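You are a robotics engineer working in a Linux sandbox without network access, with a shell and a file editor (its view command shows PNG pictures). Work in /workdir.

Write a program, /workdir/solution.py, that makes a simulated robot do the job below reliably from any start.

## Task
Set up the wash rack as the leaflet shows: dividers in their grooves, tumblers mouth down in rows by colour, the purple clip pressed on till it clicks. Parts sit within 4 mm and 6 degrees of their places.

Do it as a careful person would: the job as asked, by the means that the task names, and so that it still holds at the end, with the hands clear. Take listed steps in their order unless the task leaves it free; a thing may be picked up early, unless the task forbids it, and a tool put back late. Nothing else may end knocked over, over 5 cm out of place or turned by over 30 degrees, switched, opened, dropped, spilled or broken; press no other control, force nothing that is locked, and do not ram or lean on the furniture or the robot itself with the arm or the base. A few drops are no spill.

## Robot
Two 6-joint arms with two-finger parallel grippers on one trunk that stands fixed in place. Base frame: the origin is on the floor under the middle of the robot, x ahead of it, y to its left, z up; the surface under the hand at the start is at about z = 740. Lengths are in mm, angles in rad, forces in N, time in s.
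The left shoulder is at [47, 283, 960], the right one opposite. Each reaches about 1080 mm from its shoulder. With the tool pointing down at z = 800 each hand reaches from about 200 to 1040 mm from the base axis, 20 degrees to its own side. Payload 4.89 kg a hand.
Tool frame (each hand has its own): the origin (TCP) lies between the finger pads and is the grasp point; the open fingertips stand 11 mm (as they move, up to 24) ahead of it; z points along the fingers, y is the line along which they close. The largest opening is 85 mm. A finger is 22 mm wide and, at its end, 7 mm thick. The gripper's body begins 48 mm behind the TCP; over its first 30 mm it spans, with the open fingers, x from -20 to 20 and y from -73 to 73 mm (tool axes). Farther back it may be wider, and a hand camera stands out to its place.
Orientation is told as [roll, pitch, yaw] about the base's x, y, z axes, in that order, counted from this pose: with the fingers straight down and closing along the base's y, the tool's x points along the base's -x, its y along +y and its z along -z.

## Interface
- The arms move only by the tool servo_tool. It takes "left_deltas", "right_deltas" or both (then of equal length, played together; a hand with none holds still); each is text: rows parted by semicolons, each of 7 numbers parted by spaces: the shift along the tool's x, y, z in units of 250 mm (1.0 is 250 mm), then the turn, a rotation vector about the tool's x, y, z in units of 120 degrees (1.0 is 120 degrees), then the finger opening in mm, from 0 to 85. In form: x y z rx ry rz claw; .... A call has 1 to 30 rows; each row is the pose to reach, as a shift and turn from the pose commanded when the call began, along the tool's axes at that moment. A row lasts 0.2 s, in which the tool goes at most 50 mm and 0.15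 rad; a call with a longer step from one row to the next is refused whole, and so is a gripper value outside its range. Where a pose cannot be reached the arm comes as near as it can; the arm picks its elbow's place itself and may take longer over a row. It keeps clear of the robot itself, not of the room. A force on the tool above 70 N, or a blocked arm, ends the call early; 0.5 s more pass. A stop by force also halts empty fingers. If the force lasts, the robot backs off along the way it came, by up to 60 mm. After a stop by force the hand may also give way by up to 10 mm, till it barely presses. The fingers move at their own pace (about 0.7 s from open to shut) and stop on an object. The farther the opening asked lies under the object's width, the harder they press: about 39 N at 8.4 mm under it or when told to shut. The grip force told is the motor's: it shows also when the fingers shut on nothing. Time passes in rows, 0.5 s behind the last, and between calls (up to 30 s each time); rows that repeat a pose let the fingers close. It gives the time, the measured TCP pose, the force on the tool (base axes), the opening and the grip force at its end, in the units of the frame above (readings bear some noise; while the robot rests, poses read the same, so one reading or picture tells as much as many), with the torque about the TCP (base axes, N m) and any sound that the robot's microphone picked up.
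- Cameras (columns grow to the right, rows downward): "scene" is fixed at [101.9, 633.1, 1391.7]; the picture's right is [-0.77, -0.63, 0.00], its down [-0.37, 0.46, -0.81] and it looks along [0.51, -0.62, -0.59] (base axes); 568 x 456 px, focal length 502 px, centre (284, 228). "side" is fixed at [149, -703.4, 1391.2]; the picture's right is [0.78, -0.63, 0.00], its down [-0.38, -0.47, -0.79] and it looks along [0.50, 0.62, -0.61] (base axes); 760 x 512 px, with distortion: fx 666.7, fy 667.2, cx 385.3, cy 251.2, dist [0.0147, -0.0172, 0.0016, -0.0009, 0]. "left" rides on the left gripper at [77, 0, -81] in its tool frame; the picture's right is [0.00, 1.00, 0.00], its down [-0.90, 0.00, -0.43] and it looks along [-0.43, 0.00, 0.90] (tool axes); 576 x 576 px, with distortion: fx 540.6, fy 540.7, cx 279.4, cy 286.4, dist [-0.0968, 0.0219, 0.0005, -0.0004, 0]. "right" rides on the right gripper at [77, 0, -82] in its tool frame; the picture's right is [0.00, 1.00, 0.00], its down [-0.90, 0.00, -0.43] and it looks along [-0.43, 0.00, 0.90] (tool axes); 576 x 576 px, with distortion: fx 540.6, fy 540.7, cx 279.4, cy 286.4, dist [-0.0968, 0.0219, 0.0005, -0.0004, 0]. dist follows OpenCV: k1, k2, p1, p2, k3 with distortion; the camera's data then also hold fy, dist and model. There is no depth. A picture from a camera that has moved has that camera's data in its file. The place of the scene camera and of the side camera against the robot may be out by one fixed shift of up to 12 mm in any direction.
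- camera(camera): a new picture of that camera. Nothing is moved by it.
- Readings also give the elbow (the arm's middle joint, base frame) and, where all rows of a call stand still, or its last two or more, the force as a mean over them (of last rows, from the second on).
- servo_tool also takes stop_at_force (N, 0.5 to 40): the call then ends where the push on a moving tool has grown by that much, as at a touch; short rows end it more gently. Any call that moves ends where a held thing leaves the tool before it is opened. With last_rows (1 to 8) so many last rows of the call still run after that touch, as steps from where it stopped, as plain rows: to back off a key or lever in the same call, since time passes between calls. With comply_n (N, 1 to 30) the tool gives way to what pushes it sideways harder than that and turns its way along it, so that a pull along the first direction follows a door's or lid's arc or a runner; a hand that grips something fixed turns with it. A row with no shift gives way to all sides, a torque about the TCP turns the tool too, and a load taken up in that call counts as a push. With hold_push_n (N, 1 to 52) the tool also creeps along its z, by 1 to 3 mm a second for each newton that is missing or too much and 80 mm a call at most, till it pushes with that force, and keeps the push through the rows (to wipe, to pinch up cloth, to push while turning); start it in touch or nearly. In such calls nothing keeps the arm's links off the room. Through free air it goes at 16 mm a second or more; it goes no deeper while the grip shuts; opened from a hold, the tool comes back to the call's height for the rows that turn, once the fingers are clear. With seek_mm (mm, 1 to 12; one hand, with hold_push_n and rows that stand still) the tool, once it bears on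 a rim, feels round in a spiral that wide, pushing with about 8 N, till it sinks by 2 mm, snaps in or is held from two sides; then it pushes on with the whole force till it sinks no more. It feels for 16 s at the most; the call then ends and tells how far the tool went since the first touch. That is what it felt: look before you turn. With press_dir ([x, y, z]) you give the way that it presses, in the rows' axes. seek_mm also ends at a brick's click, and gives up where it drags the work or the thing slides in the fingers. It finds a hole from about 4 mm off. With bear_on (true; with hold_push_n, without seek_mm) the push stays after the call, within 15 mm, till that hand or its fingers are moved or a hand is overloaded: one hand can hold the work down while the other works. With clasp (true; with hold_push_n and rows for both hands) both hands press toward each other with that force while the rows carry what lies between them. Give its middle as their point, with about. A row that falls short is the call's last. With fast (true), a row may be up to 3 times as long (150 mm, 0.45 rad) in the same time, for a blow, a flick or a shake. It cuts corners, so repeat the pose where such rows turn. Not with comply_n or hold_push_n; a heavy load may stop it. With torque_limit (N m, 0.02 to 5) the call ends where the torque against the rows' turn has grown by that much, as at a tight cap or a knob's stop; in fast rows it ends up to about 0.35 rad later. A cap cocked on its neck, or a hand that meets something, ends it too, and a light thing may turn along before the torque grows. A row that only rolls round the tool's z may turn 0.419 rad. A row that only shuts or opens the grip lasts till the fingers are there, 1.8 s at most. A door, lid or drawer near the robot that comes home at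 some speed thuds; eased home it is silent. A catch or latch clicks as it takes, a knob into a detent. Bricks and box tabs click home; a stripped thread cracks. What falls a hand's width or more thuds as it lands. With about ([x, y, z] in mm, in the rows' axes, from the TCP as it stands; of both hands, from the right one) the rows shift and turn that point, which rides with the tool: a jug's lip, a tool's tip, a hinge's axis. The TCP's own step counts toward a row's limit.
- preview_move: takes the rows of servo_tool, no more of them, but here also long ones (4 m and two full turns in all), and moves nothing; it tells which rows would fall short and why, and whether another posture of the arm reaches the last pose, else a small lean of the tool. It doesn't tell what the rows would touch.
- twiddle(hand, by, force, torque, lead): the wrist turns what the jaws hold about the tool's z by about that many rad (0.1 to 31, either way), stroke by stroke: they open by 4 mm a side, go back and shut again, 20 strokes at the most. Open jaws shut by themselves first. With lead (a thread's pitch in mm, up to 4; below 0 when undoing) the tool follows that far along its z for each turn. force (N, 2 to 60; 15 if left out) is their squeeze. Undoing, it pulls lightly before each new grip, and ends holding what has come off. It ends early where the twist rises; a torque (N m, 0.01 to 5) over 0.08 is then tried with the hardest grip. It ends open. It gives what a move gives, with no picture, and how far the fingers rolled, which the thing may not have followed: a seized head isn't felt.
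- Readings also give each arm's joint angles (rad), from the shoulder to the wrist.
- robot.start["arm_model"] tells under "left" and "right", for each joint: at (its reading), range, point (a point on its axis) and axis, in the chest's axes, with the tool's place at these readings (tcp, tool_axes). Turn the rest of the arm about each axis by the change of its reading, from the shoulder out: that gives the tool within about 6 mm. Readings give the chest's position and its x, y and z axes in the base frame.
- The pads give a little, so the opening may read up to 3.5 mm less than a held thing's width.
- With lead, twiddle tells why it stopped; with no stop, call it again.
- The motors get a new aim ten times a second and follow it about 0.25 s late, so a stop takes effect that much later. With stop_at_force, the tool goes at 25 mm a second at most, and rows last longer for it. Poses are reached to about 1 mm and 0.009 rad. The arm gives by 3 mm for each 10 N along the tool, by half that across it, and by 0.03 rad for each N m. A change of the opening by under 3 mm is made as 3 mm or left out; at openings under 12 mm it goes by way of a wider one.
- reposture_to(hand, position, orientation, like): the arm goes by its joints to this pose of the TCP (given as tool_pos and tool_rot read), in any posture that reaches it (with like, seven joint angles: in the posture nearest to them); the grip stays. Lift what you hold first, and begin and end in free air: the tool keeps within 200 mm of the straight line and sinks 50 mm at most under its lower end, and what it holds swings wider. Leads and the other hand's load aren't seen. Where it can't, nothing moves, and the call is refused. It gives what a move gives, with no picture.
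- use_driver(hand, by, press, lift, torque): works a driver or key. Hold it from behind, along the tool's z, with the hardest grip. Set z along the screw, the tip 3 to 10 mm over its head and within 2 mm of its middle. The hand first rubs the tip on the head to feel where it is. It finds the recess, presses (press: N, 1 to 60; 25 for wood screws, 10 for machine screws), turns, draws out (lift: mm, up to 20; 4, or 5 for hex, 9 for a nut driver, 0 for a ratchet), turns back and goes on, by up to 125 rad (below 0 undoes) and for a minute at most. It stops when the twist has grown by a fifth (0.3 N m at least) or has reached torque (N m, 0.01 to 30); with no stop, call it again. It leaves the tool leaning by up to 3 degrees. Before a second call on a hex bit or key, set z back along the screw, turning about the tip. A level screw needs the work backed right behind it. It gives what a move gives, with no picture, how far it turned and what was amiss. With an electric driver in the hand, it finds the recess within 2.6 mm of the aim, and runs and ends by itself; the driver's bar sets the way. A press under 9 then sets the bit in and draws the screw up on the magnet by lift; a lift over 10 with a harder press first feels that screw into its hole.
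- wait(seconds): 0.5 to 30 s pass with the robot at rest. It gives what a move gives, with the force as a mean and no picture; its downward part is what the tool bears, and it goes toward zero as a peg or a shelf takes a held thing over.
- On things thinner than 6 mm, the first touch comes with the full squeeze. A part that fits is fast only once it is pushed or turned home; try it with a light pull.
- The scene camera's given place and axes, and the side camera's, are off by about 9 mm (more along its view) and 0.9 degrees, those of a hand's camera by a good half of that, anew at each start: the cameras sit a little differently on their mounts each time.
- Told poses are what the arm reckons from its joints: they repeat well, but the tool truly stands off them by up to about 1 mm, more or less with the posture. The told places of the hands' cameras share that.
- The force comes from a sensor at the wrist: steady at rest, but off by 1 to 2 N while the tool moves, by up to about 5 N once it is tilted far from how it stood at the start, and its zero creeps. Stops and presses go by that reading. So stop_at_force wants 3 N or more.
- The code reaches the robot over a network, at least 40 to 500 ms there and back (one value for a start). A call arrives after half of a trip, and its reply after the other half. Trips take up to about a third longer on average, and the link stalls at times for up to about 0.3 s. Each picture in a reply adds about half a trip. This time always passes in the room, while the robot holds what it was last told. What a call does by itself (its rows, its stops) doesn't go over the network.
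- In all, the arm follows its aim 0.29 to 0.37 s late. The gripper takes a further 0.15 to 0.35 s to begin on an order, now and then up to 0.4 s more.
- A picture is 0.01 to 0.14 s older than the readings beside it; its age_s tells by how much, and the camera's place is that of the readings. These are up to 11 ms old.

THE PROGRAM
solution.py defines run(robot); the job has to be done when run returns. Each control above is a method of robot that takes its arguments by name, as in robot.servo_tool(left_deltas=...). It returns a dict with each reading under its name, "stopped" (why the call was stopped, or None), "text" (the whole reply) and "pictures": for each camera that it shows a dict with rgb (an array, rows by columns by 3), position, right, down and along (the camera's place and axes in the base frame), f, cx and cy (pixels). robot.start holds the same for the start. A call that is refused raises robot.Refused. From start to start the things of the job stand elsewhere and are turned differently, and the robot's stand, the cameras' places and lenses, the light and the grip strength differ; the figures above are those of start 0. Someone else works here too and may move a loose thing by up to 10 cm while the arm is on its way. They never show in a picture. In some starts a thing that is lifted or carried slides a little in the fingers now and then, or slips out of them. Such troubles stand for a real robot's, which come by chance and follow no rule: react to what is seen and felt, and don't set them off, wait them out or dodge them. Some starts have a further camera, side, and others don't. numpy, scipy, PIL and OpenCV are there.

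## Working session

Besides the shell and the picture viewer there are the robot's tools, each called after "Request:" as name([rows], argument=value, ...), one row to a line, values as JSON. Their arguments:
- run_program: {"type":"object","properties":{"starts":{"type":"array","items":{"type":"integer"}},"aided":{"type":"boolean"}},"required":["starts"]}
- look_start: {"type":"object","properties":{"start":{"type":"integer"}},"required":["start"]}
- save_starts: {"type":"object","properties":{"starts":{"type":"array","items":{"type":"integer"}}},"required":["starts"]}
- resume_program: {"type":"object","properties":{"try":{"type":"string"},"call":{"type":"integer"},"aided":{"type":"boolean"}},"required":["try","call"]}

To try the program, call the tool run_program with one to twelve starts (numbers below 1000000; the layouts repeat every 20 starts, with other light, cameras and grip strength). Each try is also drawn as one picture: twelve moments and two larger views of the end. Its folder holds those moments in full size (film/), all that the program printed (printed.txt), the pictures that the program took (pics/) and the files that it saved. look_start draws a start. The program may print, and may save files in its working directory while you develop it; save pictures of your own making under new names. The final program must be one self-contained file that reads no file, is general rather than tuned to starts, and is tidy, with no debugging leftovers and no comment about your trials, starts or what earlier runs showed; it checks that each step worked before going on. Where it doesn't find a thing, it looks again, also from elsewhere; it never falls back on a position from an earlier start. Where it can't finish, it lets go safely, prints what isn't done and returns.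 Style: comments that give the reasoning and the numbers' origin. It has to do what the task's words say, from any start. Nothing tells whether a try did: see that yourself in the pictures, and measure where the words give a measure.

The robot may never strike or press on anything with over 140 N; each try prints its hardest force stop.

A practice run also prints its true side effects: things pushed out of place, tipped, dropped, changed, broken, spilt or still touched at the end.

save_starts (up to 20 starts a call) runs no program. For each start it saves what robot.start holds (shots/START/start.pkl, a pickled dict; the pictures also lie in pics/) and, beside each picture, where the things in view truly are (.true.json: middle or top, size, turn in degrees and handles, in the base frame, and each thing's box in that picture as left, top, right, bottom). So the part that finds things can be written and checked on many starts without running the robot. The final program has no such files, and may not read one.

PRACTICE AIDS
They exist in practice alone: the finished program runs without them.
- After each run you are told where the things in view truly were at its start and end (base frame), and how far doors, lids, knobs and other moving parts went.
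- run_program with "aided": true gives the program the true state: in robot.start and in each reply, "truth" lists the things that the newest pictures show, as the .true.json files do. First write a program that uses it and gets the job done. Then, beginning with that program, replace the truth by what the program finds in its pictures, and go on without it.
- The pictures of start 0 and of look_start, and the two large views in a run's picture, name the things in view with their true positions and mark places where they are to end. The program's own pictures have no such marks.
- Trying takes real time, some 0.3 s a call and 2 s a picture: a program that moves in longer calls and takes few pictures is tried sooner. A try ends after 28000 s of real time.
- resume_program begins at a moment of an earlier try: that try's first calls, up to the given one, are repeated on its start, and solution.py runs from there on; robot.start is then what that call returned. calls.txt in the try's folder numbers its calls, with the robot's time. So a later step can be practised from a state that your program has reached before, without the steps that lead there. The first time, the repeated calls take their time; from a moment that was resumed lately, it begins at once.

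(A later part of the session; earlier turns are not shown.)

```bash
cd /workdir && cat src/b_vision.py
```

```text
def sample(image, uv):
    uv = np.asarray(uv, np.float32)
    flat = uv.reshape(-1, 2)
    rows = -(-len(flat) // 1000)
    grid = np.resize(flat, (rows, 1000, 2))
    out = cv2.remap(image, grid[..., 0], grid[..., 1], cv2.INTER_LINEAR, borderMode=cv2.BORDER_REPLICATE)
    return out.reshape(rows * 1000, -1)[:len(flat)].reshape(uv.shape[:-1] + image.shape[2:])


def log_chroma(rgb):
    log = np.log(cv2.GaussianBlur(rgb, (0, 0), 0.8) + 6)
    return np.dstack([log[..., 0] - log[..., 1], log[..., 2] - log[..., 1]])


class View:
    def __init__(self, picture, neutral=None, fix=np.zeros(6), gap=None):
        self.rgb = picture["rgb"].astype(np.float32)
        self.size = np.array(self.rgb.shape[1::-1])
        axes = np.array([picture["right"], picture["down"], picture["along"]], float).T
        self.told = Pose(picture["position"], Rotation.from_matrix(axes).as_matrix())
        self.f = np.array([picture["f"], picture.get("fy") or picture["f"]], float)
        self.centre = np.array([picture["cx"], picture["cy"]], float)
        self.dist = np.zeros(5) if picture.get("dist") is None else np.array(picture["dist"], float)
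        chroma = log_chroma(self.rgb)
        self.neutral = np.median(chroma, axis=(0, 1)) if neutral is None else neutral
        self.chroma = chroma - self.neutral.astype(np.float32)
        hue = np.degrees(np.arctan2(self.chroma[..., 1], self.chroma[..., 0]))
        strength = np.linalg.norm(self.chroma, axis=2)
        self.gap, self.blocks = gap, []
        self.blanked = collections.defaultdict(lambda: np.zeros(self.rgb.shape[:2], np.float32))
        self.correct(fix)
        self.masks = {name: cv2.medianBlur(((hue > lo) & (hue < hi) & (strength > least)).astype(np.uint8), 3)
                      .astype(np.float32) for name, (lo, hi, least) in HUES.items()}
        self.coloured = cv2.dilate(cv2.morphologyEx(sum(self.masks.values()), cv2.MORPH_OPEN, np.ones((3, 3))),
                                   np.ones((7, 7)))

    def correct(self, fix):
        """Applies the camera's mounting error, and blanks out the fingers as they appear from there."""
        self.pose = self.told.nudged(fix)
        self.tool = self.told * MOUNT.inv()
        self.fingers = np.zeros(self.rgb.shape[:2], np.float32)
        if self.gap is not None:
            inner, tip = self.gap / 2, tip_reach(self.gap)
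            for side, part in itertools.product((-1, 1), (box(-11.5, 11.5, inner - 0.5, inner + 9, tip - 40, tip + 0.5),
                                                          box(-11.5, 11.5, inner, inner + 14, tip - 40, tip - 6),
                                                          box(-20, 20, inner, inner + 32, tip - 60, tip - 38))):
                uv = self.project(self.tool(part * [1, side, 1]))
                cv2.fillConvexPoly(self.fingers, cv2.convexHull(np.round(uv).astype(np.int32)), 1)

    def pixels(self, local):
        xy = local[..., :2] / np.maximum(local[..., 2:], 1.0)
        x, y = xy[..., 0], xy[..., 1]
        k1, k2, p1, p2, k3 = self.dist
        r2 = np.minimum(x * x + y * y, 1.5)
        gain = 1 + r2 * (k1 + r2 * (k2 + r2 * k3))
        return np.stack([x * gain + 2 * p1 * x * y + p2 * (r2 + 2 * x * x),
                         y * gain + p1 * (r2 + 2 * y * y) + 2 * p2 * x * y], -1) * self.f + self.centre

    def project(self, points):
        return self.pixels((np.asarray(points, float) - self.pose.p) @ self.pose.R)

    def rays(self, uv):
        seen = (np.asarray(uv, float).reshape(-1, 2) - self.centre) / self.f
        xy = cv2.undistortPoints(seen[:, None], np.eye(3), self.dist)[:, 0]
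        return np.c_[xy, np.ones(len(xy))] @ self.pose.R.T

    def on_level(self, uv, z):
        rays = self.rays(uv)
        return self.pose.p + rays * ((z - self.pose.p[2]) / np.minimum(rays[:, 2:], -1e-3))

    def shows(self, uv, margin=3):
        return ((uv > margin) & (uv < self.size - 1 - margin)).all(-1) & (sample(self.fingers, uv) < 0.01)

    def normals(self, points, along):
        step = self.project(points + along) - self.project(points)
        return np.c_[step[:, 1], -step[:, 0]] / np.linalg.norm(step, axis=1, keepdims=True).clip(1e-9)

    def strongest_edge(self, uv, normal, reach):
        """Offset along each normal of the strongest step within reach, and whether there is a clear one."""
        steps = np.arange(-reach - 1, reach + 1.01, 0.5)
        profile = sample(self.rgb, uv[:, None] + normal[:, None] * steps[:, None])
        slope = np.linalg.norm(profile[:, 3:] - profile[:, :-3], axis=2)
        slope = slope[:, 1:] + slope[:, :-1]
        best = slope.argmax(1)
        at = best.clip(1, slope.shape[1] - 2)
        a, b, c = (slope[np.arange(len(uv)), at + k] for k in (-1, 0, 1))
        offset = steps[at + 2] + 0.25 * (c - a) / np.maximum(2 * b - a - c, 1e-3)
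        return offset, (best == at) & (b > 16)


def rack_edges(rack, view, with_floor):
    """Points on those edges of the rack (its own frame) that the camera sees against something farther off.

    With each comes the direction in which the rack ends there, and whether it is on the rim.
    """
    eye = rack.inv()(view.pose.p)
    groups = []
    for out, run in (spin.R.T[:2] for spin in spins(4)):
        spread = np.linspace(-98, 98, 50)[:, None] * run + RACK_HEIGHT * EZ
        if eye @ out < RACK_HALF:
            groups.append((spread + RACK_HALF * out, out, True))
        if eye @ out > RACK_HALF - RACK_WALL:
            groups.append((spread + (RACK_HALF - RACK_WALL) * out, -out, True))
        if with_floor:
            holes = (np.arange(-6, 6) + 0.5) * GRID_PITCH
            a, b = np.meshgrid(holes + GRID_HOLE / 2, np.r_[holes - 2, holes + 2])
            floor = a.reshape(-1, 1) * out + b.reshape(-1, 1) * run + RACK_FLOOR * EZ
            at_rim = floor + (eye - floor) * (RACK_HEIGHT - RACK_FLOOR) / (eye[2] - RACK_FLOOR)
            groups.append((floor[(floor @ out < eye @ out) & (np.abs(at_rim[:, :2]).max(1) < 98)], -out, False))
    points, beyond, on_rim = zip(*groups)
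    counts = [len(group) for group in points]
    return np.vstack(points), np.repeat(beyond, counts, 0), np.repeat(on_rim, counts)


def match_rack(rack, view, reach_mm, with_floor):
    points, beyond, on_rim = rack_edges(rack, view, with_floor)
    uv = view.project(rack(points))
    free = view.shows(uv, 6) & (sample(view.coloured, uv) < 0.01)
    points, beyond, on_rim, uv = points[free], beyond[free], on_rim[free], uv[free]
    if not len(uv):
        return points, uv, uv, on_rim, on_rim
    normal = view.normals(rack(points), np.cross(beyond, EZ) @ rack.R.T)
    reach = max(2, round(reach_mm * view.f[0] / np.linalg.norm(rack(RACK_HEIGHT * EZ) - view.pose.p)))
    offset, clear = view.strongest_edge(uv, normal, reach)
    found = uv + normal * offset[:, None]
    # Wall and grid bars are both 6 mm thick, so edges alone also fit 6 mm off. The table behind an edge is not beige.
    against_table = ~on_rim | ((points * beyond).sum(1) > 0)
    paler = (sample(view.chroma, found - 2.5 * normal) - sample(view.chroma, found + 2.5 * normal)) @ BEIGE
    clear &= ~against_table | (paler > 0.025)
    return points[clear], found[clear], normal[clear], on_rim[clear], on_rim


def solve(residual, spreads, scale=0.4, worth=1.0, start=None):
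    """Robust Gauss-Newton from zero; each unknown is expected within its spread, and is fixed where that is 0."""
    spreads = np.asarray(spreads, float)
    free = np.flatnonzero(spreads)
    x = np.zeros(len(spreads)) if start is None else np.array(start, float)
    for _ in range(3):
        r = residual(x)
        jac = np.array([(residual(x + 0.01 * np.eye(len(x))[k]) - r) / 0.01 for k in free]).T
        step = np.zeros(len(free))
        for width in np.array([16, 8, 4, 2, 1, 1, 1]) * scale:
            weight = worth / (1 + ((r + jac @ step) / width) ** 2)
            prior = 1 / spreads[free] ** 2
            step = -np.linalg.solve((jac.T * weight) @ jac + np.diag(prior), (jac.T * weight) @ r + prior * x[free])
        x[free] += step
    return x


def misfit_of(pose, views, matches):
    """Pixels between a posed thing's edge points and the edges matched to them, across those edges."""
    return np.concatenate([((view.project(pose(m[0])) - m[1]) * m[2]).sum(1) for view, m in zip(views, matches)])


def rack_agreement(rack, view):
    """The share of the rim and of the floor's grid in sight that lies on edges of the picture, whichever is less."""
    match = match_rack(rack, view, 1.5, True)
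    good = np.abs(misfit_of(rack, [view], [match])) < 1.2
    rim = good[match[3]].sum() / max(match[4].sum(), 40)
    floor = (good[~match[3]].sum() + 30) / ((~match[4]).sum() + 30)
    return min(rim, 1.2 * floor)


def fit_rack(rack, view, reaches=(3, 2, 1.5, 1.2), height_free=False):
    """The pose nearby that puts the rack's edges on the picture's, and how well the rim agrees then."""
    for reach in reaches:
        match = match_rack(rack, view, reach, reach < 3)
        if match[3].sum() < 20:
            return rack, 0.0
        rack = rack.nudged(solve(lambda x: misfit_of(rack.nudged(x), [view], [match]), [10, 10, 10 * height_free, 0, 0, 50]))
    return rack, rack_agreement(rack, view)


def rack_candidates(view, table, around, radius, yaws=np.radians(np.arange(0, 90, 1.5)), count=4):
    """Squares of the rim's size that the picture shows at the rim's height, the best first."""
    cell = 1.5
    ticks = np.arange(-radius - RACK_HALF - 10, radius + RACK_HALF + 10, cell)
    outer, inner = round(RACK_HALF / cell), round((RACK_HALF - RACK_WALL) / cell)
    middle = (outer + inner) // 2
    log = np.log(cv2.GaussianBlur(view.rgb, (0, 0), 0.7).mean(2) + 10)
    beige = np.clip(view.chroma @ BEIGE, 0, 0.25) * (view.coloured < 0.5)
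    image = np.dstack([log, beige.astype(np.float32)])
    found = []
    for yaw in yaws:
        frame = Pose([around[0], around[1], table], turn(EZ, yaw))
        corners = np.linspace(0, len(ticks) - 1, 33) * cell + ticks[0]
        coarse = view.project(frame(np.dstack(np.meshgrid(corners, corners) + (np.full((33, 33), RACK_HEIGHT),))))
        at = np.linspace(0, 32, len(ticks), dtype=np.float32)
        uv = cv2.remap(coarse.astype(np.float32), *np.meshgrid(at, at), cv2.INTER_LINEAR)
        flat = cv2.remap(image, uv, None, cv2.INTER_LINEAR)
        seen = 1 - cv2.remap(view.fingers, uv, None, cv2.INTER_LINEAR, borderValue=1)
        score = 0
        for axis in (0, 1):
            line = (1, 2 * inner) if axis == 1 else (2 * inner, 1)
            step = np.abs(np.roll(flat, 1, axis) - np.roll(flat, -1, axis))
            edge = cv2.blur(np.minimum(step[..., 0] / 0.25 + step[..., 1] / 0.15, 1) * seen, line)
            tint = cv2.blur(flat[..., 1] * seen, line) / 0.2
            for side in (-1, 1):
                wall = (np.roll(edge, side * outer, axis) + np.roll(edge, side * inner, axis)
                        + np.roll(tint, side * middle, axis) - np.roll(tint, side * (outer + 4), axis))
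                score = score + np.sqrt(np.maximum(wall, 0))
        score = score[outer + 4:-outer - 4, outer + 4:-outer - 4]
        row, col = np.unravel_index(score.argmax(), score.shape)
        found.append((score.max(), Pose(frame([ticks[col + outer + 4], ticks[row + outer + 4], 0]), frame.R)))
    return [pose for _, pose in sorted(found, key=lambda item: -item[0])[:count]]


def find_rack(view, table, around, radius, height_free=False):
    """The best fit of the rack near a point; a poor one is tried again a wall's thickness off in each direction."""
    def best(poses):
        return max((fit_rack(pose, view, height_free=height_free) for pose in poses), key=lambda fit: fit[1])
    rack, agree = best(rack_candidates(view, table, around, radius))
    if agree < 0.75:
        rack, agree = best(rack * Pose((x, y, 0)) for x, y in itertools.product((0, -RACK_WALL, RACK_WALL), repeat=2))
    return rack, agree


def facing_like(rack, known):
    """The rack's rim looks the same every quarter turn: takes the turn nearest to a known pose."""
    return min((rack * Pose(R=turn(EZ, k * np.pi / 2)) for k in range(4)), key=lambda pose: pose.gap_to(known)[1])


def match_fingers(views):
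    """Finds four edges of each open finger; gives their misfit as a function of the camera's mounting error."""
    edges = [((-11, 42.7, -12), (-11, 42.7, 5)), ((-6, 42.8, 11), (6, 42.8, 11)),
             ((9.7, 44, 9.7), (9.7, 48.5, 9.7)), ((11, 44.1, -12), (11, 44.1, 5))]
    points = np.vstack([np.linspace(a, b, 10) * [1, side, 1] for side in (-1, 1) for a, b in edges])
    along = np.repeat([unit(np.subtract(b, a)) * [1, side, 1] for side in (-1, 1) for a, b in edges], 10, 0)
    view = copy.copy(views[0])
    view.rgb, view.pose = np.mean([each.rgb for each in views], 0), MOUNT
    normal, found = view.normals(points, along), view.project(points)
    log = np.log(view.rgb.mean(2) + 10)
    shifts = np.dstack(np.meshgrid(*[np.arange(-70.0, 71)] * 2)).reshape(-1, 1, 2)
    for finger in (slice(0, 40), slice(40, 80)):
        outline, across = found[finger][:30], normal[finger][:30]
        outward = 1.5 * across * np.sign(((outline - found[finger].mean(0)) * across).sum(1, keepdims=True))
        contrast = sample(log, outline + shifts + outward) - sample(log, outline + shifts - outward)
        found[finger] += shifts[np.minimum(contrast, 0.4).mean(1).argmax()]
    clear = np.ones(len(points), bool)

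    def misfit(fix):
        return ((view.pixels(MOUNT.nudged(fix).inv()(points)) - found) * normal).sum(1)[clear]
    fix = solve(misfit, MOUNT_SPREAD, 3, 0.5)
    for reach in (4, 2):
        view.pose = MOUNT.nudged(fix)
        offset, clear = view.strongest_edge(view.project(points), normal, reach)
        found = view.project(points) + normal * offset[:, None]
        fix = solve(misfit, MOUNT_SPREAD, 0.4, 0.5, fix)
    return fix, misfit


def calibrate(views, rack):
    """Mounting error of a hand camera and the rack's pose, from views of the rack at several yaws."""
    fix, finger_misfit = match_fingers(views)

    def joint_fit(matches, fix, rack, scale):
        def misfit(x):
            moved = rack.nudged(x[6:])
            return np.concatenate([finger_misfit(x[:6])] + [
                ((view.pixels((view.told.nudged(x[:6]).inv() * moved)(m[0])) - m[1]) * m[2]).sum(1) for view, m in matches])
        worth = np.concatenate([np.full(len(finger_misfit(fix)), 0.5)] + [np.where(m[3], 0.2, 0.1) for _, m in matches])
        x = solve(misfit, np.r_[MOUNT_SPREAD, 30, 30, 30, 0, 0, 100], scale, worth, np.r_[fix, np.zeros(6)])
        return x[:6], rack.nudged(x[6:])

    # The first view is a close one, which shows too little of the rim to find the rack by itself.
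    matches = []
    for view in views[1:]:
        view.correct(fix)
        own, agree = find_rack(view, rack.p[2], rack.p, 20, True)
        if agree > 0.5:
            matches.append((view, match_rack(facing_like(own, rack), view, 1.5, True)))
    if len(matches) < 3:
        return None
    for scale in (1.5, 0.6, 0.4, 0.4):
        fix, rack = joint_fit(matches, fix, rack, scale)
        for view in views:
            view.correct(fix)
        matches = [(view, match_rack(rack, view, 1.5, True)) for view in views]
    return (fix, rack) if all(rack_agreement(rack, view) > 0.6 for view in views[1:]) else None


def nub_scores(rack, views):
    """For each of the four walls, how much paler the places of the two nubs are than the rim beside them."""
    scores = np.zeros(4)
    for k, view in itertools.product(range(4), views):
        wall = rack * Pose(R=turn(EZ, k * np.pi / 2))
        for side in (-1, 1):
            mid = RACK_HALF - RACK_WALL / 2
            uv = view.project(wall([[mid, side * (NUB + 1), RACK_HEIGHT + 4], [mid, side * (NUB + 22), RACK_HEIGHT],
                                    [mid, side * 4, RACK_HEIGHT]]))
            if view.shows(uv).all():
                beige = sample(view.chroma, uv) @ BEIGE
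                light = np.log(sample(view.rgb, uv).mean(1) + 6)
                scores[k] += beige[1:].mean() - beige[0] + 0.5 * (light[0] - light[1:].mean())
    return scores


def outline(solid, pose, view, spacing):
    """Points (in the solid's frame) along the outline that the camera sees, with outward normals in the picture."""
    hulls, edges = [], []
    for piece in solid:
        local = view.pose.inv()(pose(piece))
        flat = (1000 * local[:, :2] / local[:, 2:].clip(5)).astype(np.float32)
        ring = cv2.convexHull(flat, returnPoints=False)[:, 0]
        hulls.append(flat[ring])
        a, run = piece[ring], piece[np.roll(ring, -1)] - piece[ring]
        length = np.linalg.norm(run, axis=1)
        ends = np.cumsum(length)
        walked = np.arange(spacing / 2, ends[-1], spacing)
        k = np.searchsorted(ends, walked)
        along = run[k] / length[k, None]
        edges.append((a[k] + along * (walked - ends[k] + length[k])[:, None], along))
    points, along = (np.vstack(column) for column in zip(*edges))
    normal = view.normals(pose(points), 0.1 * along @ pose.R.T)
    local = view.pose.inv()(pose(points))
    beyond = 1000 * local[:, :2] / local[:, 2:].clip(5) + 2 * normal
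    free = local[:, 2] > 30
    if len(solid) > 1:
        free &= [all(cv2.pointPolygonTest(hull, tuple(point), False) < 0 for hull in hulls) for point in beyond]
    return points[free], normal[free]


def match_outline(part, pose, view, reach_mm, keep=None):
    """Where the part's colour ends next to each outline point; also how many of the points are in sight."""
    points, normal = outline(part.solid, pose, view, part.spacing)
    uv = view.project(pose(points))
    free = view.shows(uv, 5) & view.shows(uv + 4 * normal, 2) & (sample(view.blanked[part.colour], uv) < 0.01)
    if keep is not None:
        free &= keep(points)
    for block in view.blocks:
        free &= ~block.hides(pose(points), view.pose.p)
    points, normal, uv = points[free], normal[free], uv[free]
    if not len(uv):
        return points, uv, normal, 0
    reach = max(3, round(reach_mm * view.f[0] / np.linalg.norm(pose.p - view.pose.p)))
    steps = np.arange(-reach - 2, reach + 3)
    line = uv[:, None] + normal[:, None] * steps[:, None]
    inside = sample(view.masks[part.colour], line) > 0.5
    ends = inside[:, :-3] & inside[:, 1:-2] & ~inside[:, 2:-1] & ~inside[:, 3:] & view.shows(line[:, 3:], 1)
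    nearest = np.where(ends, np.abs(steps[1:-2] + 0.5), np.inf).argmin(1)
    rough = uv + normal * ((steps[1:-2][nearest] + 0.5) * ends.any(1))[:, None]
    offset, clear = view.strongest_edge(rough, normal, 3)
    good = clear & (ends.any(1) | inside[:, reach])
    return points[good], (rough + normal * offset[:, None])[good], normal[good], len(uv)


def fit_part(part, pose, views, spreads, reaches=(8, 4, 2), keep=None, axes=np.eye(3)):
    """Fits a part's outline to its colour, free along and about the given axes as far as the spreads allow.

    Gives the pose and the share of the outline in sight that agrees.
    """
    frame = Pose(pose(part.middle), axes)
    inner, x, agree = frame.inv() * pose, np.zeros(6), 0.0
    for reach in reaches:
        matches = [match_outline(part, frame.nudged(x) * inner, view, reach, keep) for view in views]
        if sum(len(m[0]) for m in matches) < 10:
            return pose, 0.0

        def misfit(x):
            return misfit_of(frame.nudged(x) * inner, views, matches)
        x = solve(misfit, spreads, 0.7, 0.3, x)
        agree = (np.abs(misfit(x)) < 1.8).sum() / sum(m[3] for m in matches)
    return frame.nudged(x) * inner, agree


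def above(height):
    return lambda points: points[:, 2] > height


def blobs(view, colour, least):
    """The pixels (column, row) of each patch of a colour, largest first."""
    count, labels, stats, _ = cv2.connectedComponentsWithStats((view.masks[colour] * (1 - view.fingers)).astype(np.uint8))
    order = 1 + np.argsort(-stats[1:, cv2.CC_STAT_AREA])
    return [np.argwhere(labels == k)[:, ::-1] for k in order if stats[k, cv2.CC_STAT_AREA] >= least]


def distinct(fits, apart):
    """Of fits (pose, agreement) closer together than apart, the best one each; the best first."""
    kept = []
    for pose, agree in sorted(fits, key=lambda fit: -fit[1]):
        if all(np.linalg.norm(pose.p - other.p) > apart for other, _ in kept):
            kept.append((pose, agree))
    return kept


def standing_tumblers(part, view, level):
    """Tumblers standing on a level: places where the whole outline is filled with the colour, fitted to its edge."""
    mask = view.masks[part.colour]
    rows, cols = np.nonzero(cv2.erode(mask, np.ones((9, 9)))[::4, ::4])
    if not len(rows):
        return []
    places = view.on_level(4.0 * np.c_[cols, rows], level + TUMBLER_HEIGHT - 5)
    places = np.unique(np.round(places[np.linalg.norm(places - view.pose.p, axis=1) < 900] / 3) * 3, axis=0)
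    places[:, 2] = level
    probe = part.probe * [0.93, 0.93, 1]
    uv = view.project(places[:, None] + probe)
    seen = view.shows(uv)
    own = sample(mask, uv) * seen
    hidden = np.maximum(~seen, sample(view.coloured, uv)) * (1 - own)
    hidden[:, len(probe) // 2:] *= 0.5
    score = (own + 0.7 * hidden).mean(1)
    fits = []
    while len(score) and score.max() > 0.8:
        place = places[score > score.max() - 0.01]
        place = place[np.linalg.norm(place - place[0], axis=1) < 12].mean(0)
        fits.append(fit_part(part, Pose(place), [view], ON_LEVEL * [1, 1, 0, 0, 0, 0]))
        score[np.linalg.norm(places - place, axis=1) < 20] = 0
    return distinct([fit for fit in fits if fit[1] > 0.45], 45)


def standing_dividers(part, view, level):
    """Dividers standing on edge on a level, seen from above: long thin patches of the colour."""
    fits = []
    for uv in blobs(view, part.colour, 150):
        flat = view.on_level(uv, level + 0.75 * DIVIDER_HEIGHT)[:, :2]
        middle = flat.mean(0)
        along = np.linalg.svd(flat - middle, full_matrices=False)[2][0]
        run = (flat - middle) @ along
        if 100 < np.ptp(run) < 280:
            axes = turn(EZ, np.arctan2(along[1], along[0]))
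            for centre in (run.min() + DIVIDER_HALF, run.max() - DIVIDER_HALF):
                start = Pose([*middle + centre * along, level], axes)
                fits.append(fit_part(part, start, [view], ON_LEVEL, (14, 8, 4, 2), above(40), axes))
    return distinct([fit for fit in fits if fit[1] > 0.45], 25)


def blank_out(view, colour, parts):
    """Takes parts whose poses are known out of a colour's mask, so that only unknown ones are left in it."""
    for part in parts:
        if part.colour == colour:
            ring = cv2.convexHull(np.round(view.project(part.pose(part.points)).clip(-2000, 2000)).astype(np.int32))
            cv2.fillConvexPoly(view.blanked[colour], ring, 1)
            cv2.polylines(view.blanked[colour], [ring], True, 1, 5)
    view.masks[colour] *= 1 - view.blanked[colour]


def patch_near(view, part, point):
    """The pixels of the part's colour that lie where it could be if it touched the ray through a point."""
    size = np.linalg.norm(np.ptp(part.points, axis=0)) * view.f[0] / np.linalg.norm(point - view.pose.p)
    aim = view.project(point)
    patches = [uv for uv in blobs(view, part.colour, 60) if np.linalg.norm(uv - aim, axis=1).min() < size / 2 + 60]
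    if not patches:
        return None
    main = patches[0]
    return np.vstack([uv for uv in patches if len(uv) > len(main) / 6
                      and np.linalg.norm(uv - main.mean(0), axis=1).max() < 0.8 * size or uv is main])


def search_pose(part, views, around):
    """A part's pose in any attitude near a point, from views out of several directions, with its agreement.

    A swarm of poses is bred towards those whose probe points fall on the part's colour in every view and span
    its whole patch. The best is then fitted to the outline, in each of the attitudes that look nearly the same.
    """
    patches = [patch_near(view, part, around) for view in views]
    if any(uv is None for uv in patches):
        return None, 0.0
    across = [np.eye(3) - np.outer(ray, ray) for view, uv in zip(views, patches) for ray in [unit(view.rays(uv.mean(0))[0])]]
    around = np.linalg.solve(sum(across), sum(plane @ view.pose.p for plane, view in zip(across, views)))
    compass = np.array([spin.R[:2, 0] for spin in spins(12)]).T
    clues = []
    for view, uv in zip(views, patches):
        scale = np.linalg.norm(around - view.pose.p) / view.f[0]
        away = scale * cv2.distanceTransform((view.masks[part.colour] < 0.5).astype(np.uint8), cv2.DIST_L2, 5)
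        hidden = np.pad(np.maximum(view.fingers, view.coloured)[1:-1, 1:-1], 1, constant_values=1) > 0.5
        clues.append((view, np.where(hidden, away.clip(0, 3), np.sqrt(3 * away).clip(0, away)).astype(np.float32),
                      np.percentile(uv @ compass, 99.5, axis=0), scale))

    def cost(points):
        total = 0
        for view, penalty, extent, scale in clues:
            uv = view.project(points)
            total = total + sample(penalty, uv).mean(1) + np.log1p(scale * (extent - (uv @ compass).max(1)).clip(0)).mean(1)
        return total
    random, half = np.random.default_rng(0), np.ptp(part.points, axis=0) / 2
    swing = 20 / (20 + np.linalg.norm(np.cross(np.eye(3), half), axis=1))
    fits = []
    while len(fits) < 4 * len(part.lookalikes) and max((agree for _, agree in fits), default=0) < 0.8:
        places = around + random.normal(size=(4000, 3)) * half.max() / 8
        turns = Rotation.from_quat(random.normal(size=(4000, 4)))
        for width in np.geomspace(1, 0.05, 18):
            points = np.einsum("nij,kj->nki", turns.as_matrix(), part.probe - part.middle) + places[:, None]
            parents = np.tile(np.argsort(cost(points))[:40], 25)
            noise = random.normal(size=(len(parents), 6)) * width * (np.arange(len(parents)) >= 40)[:, None]
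            places = places[parents] + noise[:, :3] * (3 + half.max() / 10)
            turns = turns[parents] * Rotation.from_rotvec(noise[:, 3:] * swing)
        best = Pose(places[0], turns[0].as_matrix()) * Pose(-part.middle)
        fits += [fit_part(part, part.turned(best, flip), views, FREE, (6, 4, 2.5, 1.5)) for flip in part.lookalikes]
    return max(fits, key=lambda fit: fit[1])
```

```bash
cd /workdir && ls runs | tail -30; cat tmp/s.sh; cat tmp/inj3.py; cat tmp/m.py; cat tmp/hook.py; cat tmp/ed.py
```

```text
017_start44
017_start45
017_start46
017_start47
018_start0
018_start1
018_start10
018_start11
018_start2
018_start3
018_start4
018_start5
018_start6
018_start7
018_start8
018_start9
019_start2
020_start2
021_start10
021_start11
021_start12
021_start13
021_start14
021_start15
021_start2
021_start3
021_start5
021_start6
021_start7
021_start8
#!/bin/bash
# s.sh run start : the dbg lines of a try
grep "#\|Error\|heard" /workdir/runs/$(printf %03d $1)_start$2/trace.txt | sed 's/^ *# //' | cut -c1-${3:-170}
# practice only: lets each divider go once, in one of several ways
_insert = Job.insert
_DONE = set()
def _insert_or_drop(J, arm, place, goal):
    n = len(J.seated); part = arm.part
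    rng = np.random.default_rng(int(abs(arm.fix[0] * 1e5)) + n)
    if isinstance(part, Divider) and n not in _DONE:
        _DONE.add(n); src = arm.source
        ys = src.inv()([q.p for q in J.slots])[:, 1]
        outer = 1 if ys.max() < 20 else -1 if ys.min() > -20 else 0
        mode = rng.choice(list(OUTER if outer else INNER))
        a, b = arm.lifted(arm.pose, goal * arm.held.inv())
        if mode == 'R': path = arm.line(a, b, 10); T = path[int(rng.uniform(.05, 1) * (len(path) - 1))]
        if mode == 'E': T = src * Pose((rng.normal() * 8, outer * rng.uniform(5, 9), 19), turn(EX, -outer * .4) @ turn(EZ, rng.normal() * .05)) * arm.held.inv()
        if mode == 'F': T = src * Pose((rng.normal() * 8, outer * rng.uniform(22, 35), 25), turn(EX, -outer * .35) @ turn(EZ, rng.normal() * .1)) * arm.held.inv()
        if mode == 'L': T = src * Pose((rng.normal() * 8, rng.choice([-1, 1]) * 22, 30), turn(EX, rng.normal() * .15)) * arm.held.inv()
        if not Planner(arm, J.blocks()).strain(T, 20, 4) < np.inf or min(bl.distance((T * arm.held)(part.probe)).min() for bl in J.blocks()) < 1:
            mode = 'R'; path = arm.line(a, b, 10); T = path[int(rng.uniform(.05, 1) * (len(path) - 1))]
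        dbg('INJECT', part.colour, mode)
        arm.travel(T); arm.part = None; arm.grip(40 if mode in 'EF' else 25); arm.move(arm.pose.shifted(-40 * arm.pose.R[:, 2]))
        raise Mislaid(part, T.p, 'was dropped for practice ' + mode)
    return _insert(J, arm, place, goal)
Job.insert = _insert_or_drop
_ns = Job.next_step
Job.next_step = lambda J: None if len(J.seated) >= 4 and not J.mislaid else _ns(J)
OUTER, INNER = 'EEF', 'RRRL'

import pickle, traceback
np.set_printoptions(precision=2, suppress=True, linewidth=170)
_run = run
LOG = []
class _Spy:
    def __init__(s, robot):
        s._r = robot; s.start = dict(robot.start, arm_model={'left':{'point':[[60,420,0]]},'right':{'point':[[60,-420,0]]}}) if 'arm_model' not in robot.start else robot.start; s.Refused = robot.Refused; s.n = 0; s.last = {k: v for k, v in robot.start.items() if k not in ('pictures', 'arm_model')}; s.f = open('trace.txt', 'w'); s.k = 0
    def __getattr__(s, name):
        def call(**kw):
            r = getattr(s._r, name)(**kw); s.n += 1
            if name == 'camera':
                p = dict(r['pictures'][kw['camera']]); p['rgb'] = cv2.imencode('.png', p['rgb'])[1]
                LOG.append((s.last, p, kw['camera'], s.n)); print(s.n, 'PIC', len(LOG) - 1, kw['camera'], file=s.f)
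            elif 'time_s' in r:
                s.last = r; h = 'left' if 'left_deltas' in kw else 'right'
                extra = [l for l in r['text'].split('\n') if not l.startswith(('left_', 'right_', 'time_s', 'chest', 'left joints', 'right joints'))]
                print(s.n, r['time_s'], name[:5], h[0], r[h + '_tool_pos'], r[h + '_tool_rot'], 'F', r[h + '_force'], 'gap', r[h + '_finger_gap'], r[h + '_grasp_force'], {k: v for k, v in kw.items() if 'deltas' not in k} or '', extra or '', file=s.f)
            return r
        return call
FITS = []
_fit = fit_part
def fit_part(part, pose, views, *a, **k):
    r = _fit(part, pose, views, *a, **k)
    FITS.append((len(LOG) - 1, len(views), part.colour, (pose.p, pose.R), (r[0].p, r[0].R), r[1]))
    return r
STATES = {}
def _pp(P): return (P.p.tolist(), P.R.tolist())
def get_state(J):
    J.parts()
    part = lambda q: (q.colour, _pp(q.pose), q.standing)
    return dict(rack=_pp(J.rack), loose=[part(q) for q in J.loose], seated={PLACES.index(k): part(q) for k, q in J.seated.items()},
                slots=[_pp(q) for q in J.slots], footing=np.array(J.footing).tolist(), clicked=J.clicked, mislaid=J.mislaid and (J.mislaid[0], J.mislaid[1].tolist()),
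                arms={a.name: (a.fix.tolist(), a.neutral.tolist(), float(a.table), float(a.opening)) for a in (J.left, J.right)})
def set_state(J, S):
    def part(t):
        q = KINDS[t[0]](t[0], Pose(*t[1])); q.standing = t[2]; return q
    J.rack = Pose(*S['rack']); J.loose = [part(t) for t in S['loose']]; J.seated = {PLACES[k]: part(t) for k, t in S['seated'].items()}
    J.slots = [Pose(*q) for q in S['slots']]; J.footing = list(np.array(S['footing'])); J.clicked = S['clicked']; J.mislaid = S['mislaid'] and (S['mislaid'][0], np.array(S['mislaid'][1]))
    for a in (J.left, J.right): f, n, a.table, a.opening = S['arms'][a.name]; a.fix = np.array(f); a.neutral = np.array(n, np.float32)
_next = Job.next_step
def _next_step(J):
    if not J.footing and 'RESUME' in globals():
        set_state(J, RESUME)
        for a in (J.left, J.right): dbg('cal', a.name, a.fix, J.rack.p)
    if J.footing: STATES[J.left.robot.n] = get_state(J); print('   = STATE', J.left.robot.n, file=J.left.robot.f)
    return _next(J)
Job.next_step = _next_step
def run(robot):
    spy = _Spy(robot)
    if 'RESUME' in globals(): spy.n = RESUME['n']
    global dbg
    def dbg(*a): print('   #', *a, file=spy.f)
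    try: _run(spy)
    except Exception: print(traceback.format_exc()[-900:]); print(traceback.format_exc(), file=spy.f)
    spy.f.close(); pickle.dump(LOG, open('log.pkl', 'wb')); pickle.dump(FITS, open('fits.pkl', 'wb')); pickle.dump(STATES, open('states.pkl', 'wb'))
import os; os.chdir('/workdir')
H,V,M,J='src/a_head.py','src/b_vision.py','src/c_motion.py','src/d_job.py'
def sub(p,a,b):
    s=open(p).read(); assert s.count(a)==1,(p,a,s.count(a)); open(p,'w').write(s.replace(a,b))
def cut(p,a,b,new):
    s=open(p).read(); i=s.index(a); j=s.index(b,i) if b else len(s); open(p,'w').write(s[:i]+new+s[j:])
```

```bash
cd /workdir && for s in $(ls runs | grep ^021 | sed 's/021_start//' | sort -n); do echo "== $s"; bash tmp/s.sh 21 $s 170 | grep -E "hand over|aim|seat|TROUBLE|placed|INJ|drop" | awk '/hand over/{p=1} p{print} /placed/{p=0}' | head -40; done
```

```text
== 2
hand over left 11.427336985843475 [56.  20.3 26. ] 70.0 2.402259079826992 [-15.     0.    46.16]
aim [-0.09  0.42 -0.92] 0.92
aim [-2.34  1.35  1.36] 0.78
seat (0, 0, 0) [-0.29  0.29 55.73]
seat (2.5, 0, 0) [ 2.94  0.44 20.93]
seat (-2.5, 0, 0) [-0.59  0.23 20.43]
seat (5, 0, 0) [ 5.43  0.74 21.13]
seat (-5, 0, 0) [-4.22  0.51 24.83]
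TROUBLE the blue divider does not go in
== 3
hand over left 10.793949584134669 [56.  20.3 26. ] 70.0 2.389592429321967 [-15.     0.    46.16]
aim [ 0.06  0.04 -0.53] 0.9
aim [-0.03 -3.55 -0.11] 0.15
TROUBLE the blue divider is not where it was
hand over left 10.626393474036869 [56.  20.3 26. ] 70.0 2.389592429321967 [-15.     0.    46.16]
aim [-0.08  0.03 -0.65] 0.89
aim [-1.14  5.02 -0.58] 0.65
seat (0, 0, 0) [ 0.61  0.06 51.7 ]
seat (2.5, 0, 0) [ 3.41  0.48 52.9 ]
seat (-2.5, 0, 0) [-2.34 -0.24 -2.  ]
placed blue [-1.01 -0.38  0.13] 0.91
hand over left 15.786573505131253 [94.15  9.93 30.49] 67.02374229076207 2.0522547957458697 [ 0.    0.   46.16]
aim [ 0.35  0.25 -0.63] 0.76
aim [-1.11  0.65  0.52] 0.93
seat (0, 0, 0) [ 0.21  0.29 -0.95]
placed yellow [ 0.9  -0.84 -1.26] 0.91
== 5
hand over left 12.272835767011365 [18.  20.3 26. ] 70.0 4.213579883852557 [-55.     0.    46.16]
aim [-0.47 -0.48 -0.68] 0.91
aim [1.11 1.74 0.01] 0.5
seat (0, 0, 0) [-0.2   0.33 52.04]
seat (2.5, 0, 0) [ 2.44  0.02 -1.36]
placed blue [ 1.21  0.86 -1.09] 0.89
hand over left 4.183942239582324 [-56.   18.8  26. ] 70.0 2.5878502811792266 [15.    0.   46.16]
aim [ 0.35 -0.26 -0.63] 0.95
TROUBLE the blue divider could not be reached round
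hand over left 4.184004006949407 [-56.   18.8  26. ] 70.0 2.5878502811792266 [15.    0.   46.16]
aim [ 0.47 -0.23 -0.57] 0.95
TROUBLE the blue divider could not be reached round
hand over left 4.183979697653722 [-56.   18.8  26. ] 70.0 2.5878502811792266 [15.    0.   46.16]
aim [ 0.56 -0.33 -0.45] 0.96
TROUBLE the blue divider could not be reached round
hand over left 4.183969274974018 [-56.   18.8  26. ] 70.0 2.5878502811792266 [15.    0.   46.16]
aim [ 0.51 -0.46 -0.71] 0.96
TROUBLE the blue divider could not be reached round
hand over left 4.183921593657911 [-56.   18.8  26. ] 70.0 2.5878502811792266 [15.    0.   46.16]
aim [ 0.42 -0.19 -0.61] 0.96
TROUBLE the blue divider could not be reached round
== 6
== 7
hand over left 5.580813556466713 [72.  18.8 26. ] 70.0 1.878980477662974 [ 0.    0.   46.16]
aim [-0.57 -0.32 -0.55] 0.95
aim [-0.98  1.35 -0.16] 0.75
seat (0, 0, 0) [ 0.91 -0.49  0.78]
placed blue [ 0.57 -0.58  0.27] 0.87
hand over left 10.43051746463754 [-94.    21.14  26.  ] 70.0 3.0224751205971527 [-5.98  0.   45.41]
aim [ 0.31 -0.32 -0.11] 0.99
aim [-0.77  1.56 -0.4 ] 0.71
seat (0, 0, 0) [-0.16 -0.4   0.64]
placed blue [-0.3  -0.86  0.2 ] 0.88
hand over left 13.29041361774407 [-18.   20.3  26. ] 70.0 5.131976097069657 [55.    0.   46.16]
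aim [ 0.07 -0.12  0.11] 0.91
aim [-2.79 -0.43  0.15] 0.35
TROUBLE the yellow divider is not where it was
hand over left 13.254158682213255 [-18.   20.3  26. ] 70.0 5.131976097069657 [55.    0.   46.16]
aim [ 0.16 -0.35 -0.32] 0.89
aim [-2.87 -1.13  1.84] 0.36
TROUBLE the yellow divider is not where it was
hand over left 13.027845065806714 [-18.   20.3  26. ] 70.0 5.131976097069657 [55.    0.   46.16]
aim [ 0.3  -0.05 -0.24] 0.92
TROUBLE the yellow divider slipped out of the hand
hand over left 3.394662778833996 [-88.   10.3  26. ] 70.0 3.6022999521832024 [-5.98  0.   45.41]
aim [ 1.17 -0.45  0.31] 0.86
aim [ 0.81  0.35 -0.81] 0.9
seat (0, 0, 0) [ 0.23  0.66 33.8 ]
seat (2.5, 0, 0) [-0.62  1.54 34.5 ]
seat (-2.5, 0, 0) [ 0.21 -1.16 34.6 ]
seat (5, 0, 0) [-0.31  4.73 45.9 ]
seat (-5, 0, 0) [-0.57 -3.92 34.8 ]
TROUBLE the yellow divider does not go in
== 8
hand over left 11.974167954856739 [18.  20.3 26. ] 70.0 4.011330644565628 [-55.     0.    46.16]
aim [-0.41  0.4  -1.2 ] 0.91
aim [0.54 2.17 0.94] 0.67
seat (0, 0, 0) [0.7  0.11 0.68]
placed blue [ 0.03 -0.25  0.05] 0.89
hand over left 9.719930155566253 [91.03 16.72 26.  ] 61.0 2.050911931622753 [ 0.    0.   46.16]
aim [ 0.18  0.12 -0.3 ] 0.99
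aim [-0.54  1.72  0.73] 0.88
seat (0, 0, 0) [-0.14  0.1   0.76]
placed yellow [-0.18  0.71  0.14] 0.92
== 10
hand over left 6.180401191741499 [88.  18.8 26. ] 70.0 1.8343411483830283 [ 0.    0.   46.16]
aim [ 0.9   0.15 -0.55] 0.98
aim [-2.61  0.37  0.49] 0.86
seat (0, 0, 0) [-0.53  0.84 55.14]
seat (2.5, 0, 0) [ 2.55  0.65 50.14]
seat (-2.5, 0, 0) [-2.63  0.45 36.74]
seat (5, 0, 0) [ 5.    0.43 30.94]
seat (-5, 0, 0) [-3.68 -0.72 36.54]
TROUBLE the blue divider does not go in
== 11
hand over left 14.293583589529849 [14.97 21.72 26.  ] 70.0 3.9956566017362856 [-55.     0.    46.16]
aim [ 0.14  0.52 -0.06] 0.95
aim [ 0.19  1.19 -0.08] 0.61
seat (0, 0, 0) [-0.36 -0.24 -0.07]
placed blue [-1.68 -0.19  0.21] 0.99
hand over left 11.169118767535576 [91.05 13.67 22.63] 69.44446062414491 2.041450044493205 [ 0.    0.   46.16]
aim [0.48 0.34 0.02] 0.94
aim [-1.5   2.22 -1.01] 0.76
seat (0, 0, 0) [ 0.35  0.24 -1.73]
placed yellow [ 0.74  1.26 -1.51] 0.93
== 12
hand over left 12.400107196759881 [-18.   20.3  26. ] 70.0 4.03600067665652 [55.    0.   46.16]
aim [-0.5  -0.11 -0.16] 0.94
TROUBLE the blue divider slipped out of the hand
hand over left 3.6032903280847965 [56.  10.3 26. ] 70.0 2.4437535091442495 [-15.     0.    46.16]
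aim [ 0.11  0.02 -0.29] 0.91
aim [0.31 0.41 0.63] 0.81
seat (0, 0, 0) [-0.   -0.26  0.4 ]
placed blue [0.5  0.79 1.38] 0.87
hand over left 6.372997691934948 [88.  10.3 26. ] 70.0 1.8326732907280063 [ 0.    0.   46.16]
aim [ 0.37  0.14 -0.47] 0.96
aim [0.3 0.4 0.7] 0.88
seat (0, 0, 0) [-0.34 -0.33  0.34]
placed blue [-1.47 -0.16 -0.41] 0.83
hand over left 3.822477579125845 [-88.   10.3  26. ] 70.0 1.9286048228585706 [ 0.    0.   46.16]
aim [ 0.3  -2.33  0.6 ] 0.73
aim [-1.44  0.64 -1.41] 0.87
seat (0, 0, 0) [ 0.15  0.04 -0.26]
placed yellow [1.26 0.52 1.34] 0.93
hand over left 15.483109246856273 [-91.03  20.22  26.  ] 70.0 1.951023043307103 [ 0.    0.   46.16]
aim [ 0.06 -0.17 -0.11] 0.92
aim [ 0.14 -0.42  0.41] 0.93
seat (0, 0, 0) [ 0.08 -0.52 -0.44]
placed yellow [0.75 1.46 1.91] 0.95
== 13
hand over left 12.823886063230864 [-91.03  20.22  26.  ] 61.0 1.8330426276045242 [ 0.    0.   46.16]
aim [ 0.2   0.37 -0.81] 1.0
aim [ 3.73 -6.79 -1.22] 0.94
seat (0, 0, 0) [ 0.05  0.42 50.54]
seat (2.5, 0, 0) [ 1.91 -0.56  2.94]
placed blue [-0.88  0.58  1.87] 0.92
== 14
hand over left 6.062759675265083 [88.  18.8 26. ] 70.0 1.979650130085565 [ 0.    0.   46.16]
aim [-0.47  0.41 -0.41] 0.97
TROUBLE the blue divider slipped out of the hand
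hand over left 3.795769971182578 [56.  15.3 26. ] 70.0 2.585354582975202 [-15.     0.    46.16]
aim [ 0.05  0.72 -2.63] 0.84
aim [-1.11 -1.41 -0.91] 0.73
seat (0, 0, 0) [ 0.51 -0.32  0.59]
placed blue [ 1.16 -0.47 -1.02] 0.8
hand over left 2.4717018157597423 [56.  10.3 26. ] 70.0 2.582894468459606 [-15.     0.    46.16]
aim [-0.27  0.26 -0.32] 0.95
aim [-0.45  0.86 -1.1 ] 0.82
seat (0, 0, 0) [ 0.12  0.17 -0.99]
placed blue [-0.6   0.46 -0.45] 0.88
hand over left 8.79283181825471 [88.  18.8 26. ] 61.0 1.8756208685492437 [ 0.    0.   46.16]
aim [ 0.11  0.06 -0.78] 0.93
aim [ 0.59 -0.22 -0.32] 0.9
seat (0, 0, 0) [-0.   -0.31  1.95]
placed yellow [-0.15  0.57 -0.25] 0.99
hand over left 12.24324163296801 [-94.16   9.56  30.51] 66.7336926004717 1.9126813051515192 [ 0.    0.   46.16]
aim [ 0.13  0.22 -0.06] 0.97
TROUBLE the yellow divider slipped out of the hand
aim [-0.35  0.23 -0.04] 0.99
seat (0, 0, 0) [-0.05 -0.32 -0.42]
placed yellow [-0.37  0.96  1.24] 0.95
== 15
hand over left 11.74438630404017 [18.  20.3 26. ] 70.0 4.042250090332289 [-55.     0.    46.16]
aim [ 0.17 -0.16 -0.72] 0.92
aim [0.68 2.47 0.64] 0.8
seat (0, 0, 0) [ 0.26  0.32 53.31]
seat (2.5, 0, 0) [-3.04 -0.49 21.91]
seat (-2.5, 0, 0) [ 1.53  0.63 22.51]
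seat (5, 0, 0) [-5.56 -0.29 21.91]
seat (-5, 0, 0) [ 5.16 -0.33 62.21]
TROUBLE the blue divider does not go in
aim [-0.18  0.19 -0.33] 0.9
seat (0, 0, 0) [ 0.61 -0.13 -0.79]
placed blue [ 0.78 -0.23  0.31] 0.98
hand over left 9.213676256301035 [18.   10.16 29.43] 59.54804791454299 4.029799090656359 [-55.     0.    46.16]
aim [ 0.07 -0.19 -0.25] 0.97
aim [1.01 1.68 0.75] 0.76
seat (0, 0, 0) [ 0.22 -0.29 -1.43]
placed blue [ 0.83 -0.37 -0.07] 0.96
hand over left 21.2158497074166 [84.89 10.36 21.26] 66.94512315511984 1.9793447487994693 [ 0.    0.   46.16]
aim [-0.1   0.28 -0.25] 0.91
TROUBLE the yellow divider could not be reached round
hand over left 22.35013825987023 [84.87  9.58 21.22] 57.305388767733255 1.9793447487994693 [ 0.    0.   46.16]
aim [ 0.09  0.6  -0.22] 0.92
TROUBLE the yellow divider slipped out of the hand
hand over left 4.203958705842524 [-56.   18.8  26. ] 70.0 3.015094211853558 [15.    0.   46.16]
aim [ 0.02  0.86 -1.95] 0.88
TROUBLE the yellow divider was not between the fingers
hand over left 2.7821656699911848 [-56.   15.3  26. ] 70.0 3.015094211853558 [15.    0.   46.16]
aim [ 0.2  -0.13 -1.28] 0.86
aim [0.35 1.75 0.98] 0.71
seat (0, 0, 0) [-0.36 -0.77 -0.66]
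placed yellow [0.23 1.35 0.7 ] 0.88
hand over left 4.212457885696131 [-56.   18.8  26. ] 70.0 3.0271230233242674 [15.    0.   46.16]
aim [ 0.17  0.71 -1.76] 0.92
TROUBLE the yellow divider was not between the fingers
hand over left 2.7810828782268686 [-56.   15.3  26. ] 70.0 3.0271230233242674 [15.    0.   46.16]
aim [ 0.34 -0.11 -0.95] 0.88
aim [0.81 2.79 0.1 ] 0.45
seat (0, 0, 0) [ 0.33 -0.39 -1.29]
placed yellow [0.64 2.28 1.43] 0.87
```

```bash
cd /workdir/tmp && cat lib.py | head -60; cat f.py
```

```text
import glob,pickle,time,sys,os,json
for _f in sorted(glob.glob('/workdir/src/*.py')): exec(compile(open(_f).read(),_f,'exec'))
np.set_printoptions(precision=2,suppress=True,linewidth=170)
def yawof(P): return np.degrees(np.arctan2(P.R[1,0],P.R[0,0]))
def bgr(v,s=1): return cv2.resize(v.rgb[:,:,::-1].astype(np.uint8),None,fx=s,fy=s,interpolation=cv2.INTER_CUBIC)
def dots(im,uv,s=1,c=(0,0,255)):
    for u in uv:
        if abs(u).max()<5000: cv2.circle(im,tuple(np.round(((u+.5)*s-.5)*16).astype(int)),8,c,-1,shift=4)
def mont(ims,cols,out='/workdir/tmp/a.png'):
    ims=list(ims)
    while len(ims)%cols: ims.append(ims[0]*0)
    cv2.imwrite(out,np.vstack([np.hstack(ims[i:i+cols]) for i in range(0,len(ims),cols)]))
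def rundir(s,n=None): return sorted(glob.glob(f'/workdir/runs/{"*" if n is None else "%03d"%n}_start{s}'))[-1]
def getlog(s,n=None):
    L=pickle.load(open(rundir(s,n)+'/log.pkl','rb'))
    for e in L: e[1]['rgb']=cv2.imdecode(e[1]['rgb'],1)
    return L
def toolof(e): return Pose(e[0][e[2]+'_tool_pos'],Rotation.from_euler('xyz',e[0][e[2]+'_tool_rot']).as_matrix()@DOWN)
import re
def fixes(s,n):
    t=open(rundir(s,n)+'/trace.txt').read(); out={}
    for m in re.finditer(r'# cal (\w+) \[([^\]]*)\] \[([^\]]*)\]',t): out[m[1]]=(np.array(m[2].split(),float),np.array(m[3].split(),float))
    return out
class Run:
    def __init__(o,s,n):
        o.L=getlog(s,n); o.f=fixes(s,n); o.neutral={}
        for e in o.L:
            if e[2] not in o.neutral: o.neutral[e[2]]=View(e[1]).neutral
    def view(o,i):
        e=o.L[i]; fix=o.f[e[2]][0] if e[2] in o.f else np.zeros(6)
        v=View(e[1],o.neutral[e[2]],fix,e[0].get(e[2]+'_finger_gap'))
        if e[2] in('left','right'):
            v.told=v.told.shifted(toolof(e).p-v.tool.p); v.correct(fix)
        return v
def ortho(v,frame,xs,ys):
    g=np.dstack(np.meshgrid(xs,ys)+(np.zeros((len(ys),len(xs))),))
    return sample(v.rgb,v.project(frame(g)))[:,:,::-1].clip(0,255).astype(np.uint8).copy()
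def dbg(*a): print('   #',*a)
class Rb: start={'chest position':[0,0,960],'arm_model':{'left':{'point':[[60,420,0]]},'right':{'point':[[60,-420,0]]}},**{h+k:v for h in('left','right') for k,v in (('_tool_pos',[600,0,1000]),('_tool_rot',[0,0,0]),('_force',[0,0,0]),('_finger_gap',85))}}
_h=open('/workdir/tmp/hook.py').read(); exec(_h[_h.index('def _pp'):_h.index('_next = ')])
def jobat(s,n,call):
    S=pickle.load(open(rundir(s,n)+'/states.pkl','rb')); J=Job(Rb); set_state(J,S[max(k for k in S if k<=call)]); return J
from lib import *
# f.py start run idx[:zoom] ... : pictures with the fitted outlines
s,n=int(sys.argv[1]),int(sys.argv[2]); R=Run(s,n); F=pickle.load(open(rundir(s,n)+'/fits.pkl','rb'))
ims=[]; A=sys.argv[3:]
cols=3 if len(A) in (3,5,6,9) else min(4,len(A)); sz=640 if cols<=2 else 480 if cols==3 else 400
for a in A:
    i,z=(a.split(':')+['1'])[:2]; i=int(i); z=int(z); v=R.view(i); im=bgr(v,z); c=v.size/2
    fs=[f for f in F if f[0]-f[1]<i<=f[0]]
    if fs and fs[-1][1]>1: fs=[max([f for f in fs if f[1]>1],key=lambda f:f[5])]
    for f in fs:
        P=KINDS[f[2]](f[2],Pose(*f[4])); uv=v.project(P.pose(outline(P.solid,P.pose,v,P.spacing*2/z)[0])); dots(im,uv,z,(255,255,255)); c=uv.mean(0)
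    o=(c*z-288).clip(0,576*z-576).astype(int); im=cv2.resize(im[o[1]:o[1]+576,o[0]:o[0]+576],(sz,sz),interpolation=cv2.INTER_AREA)
    cv2.putText(im,f'{i} '+' '.join(f'{f[5]:.2f}' for f in fs[:6]),(5,22),0,.6,(0,0,255),2); ims.append(im)
mont(ims,cols)
```

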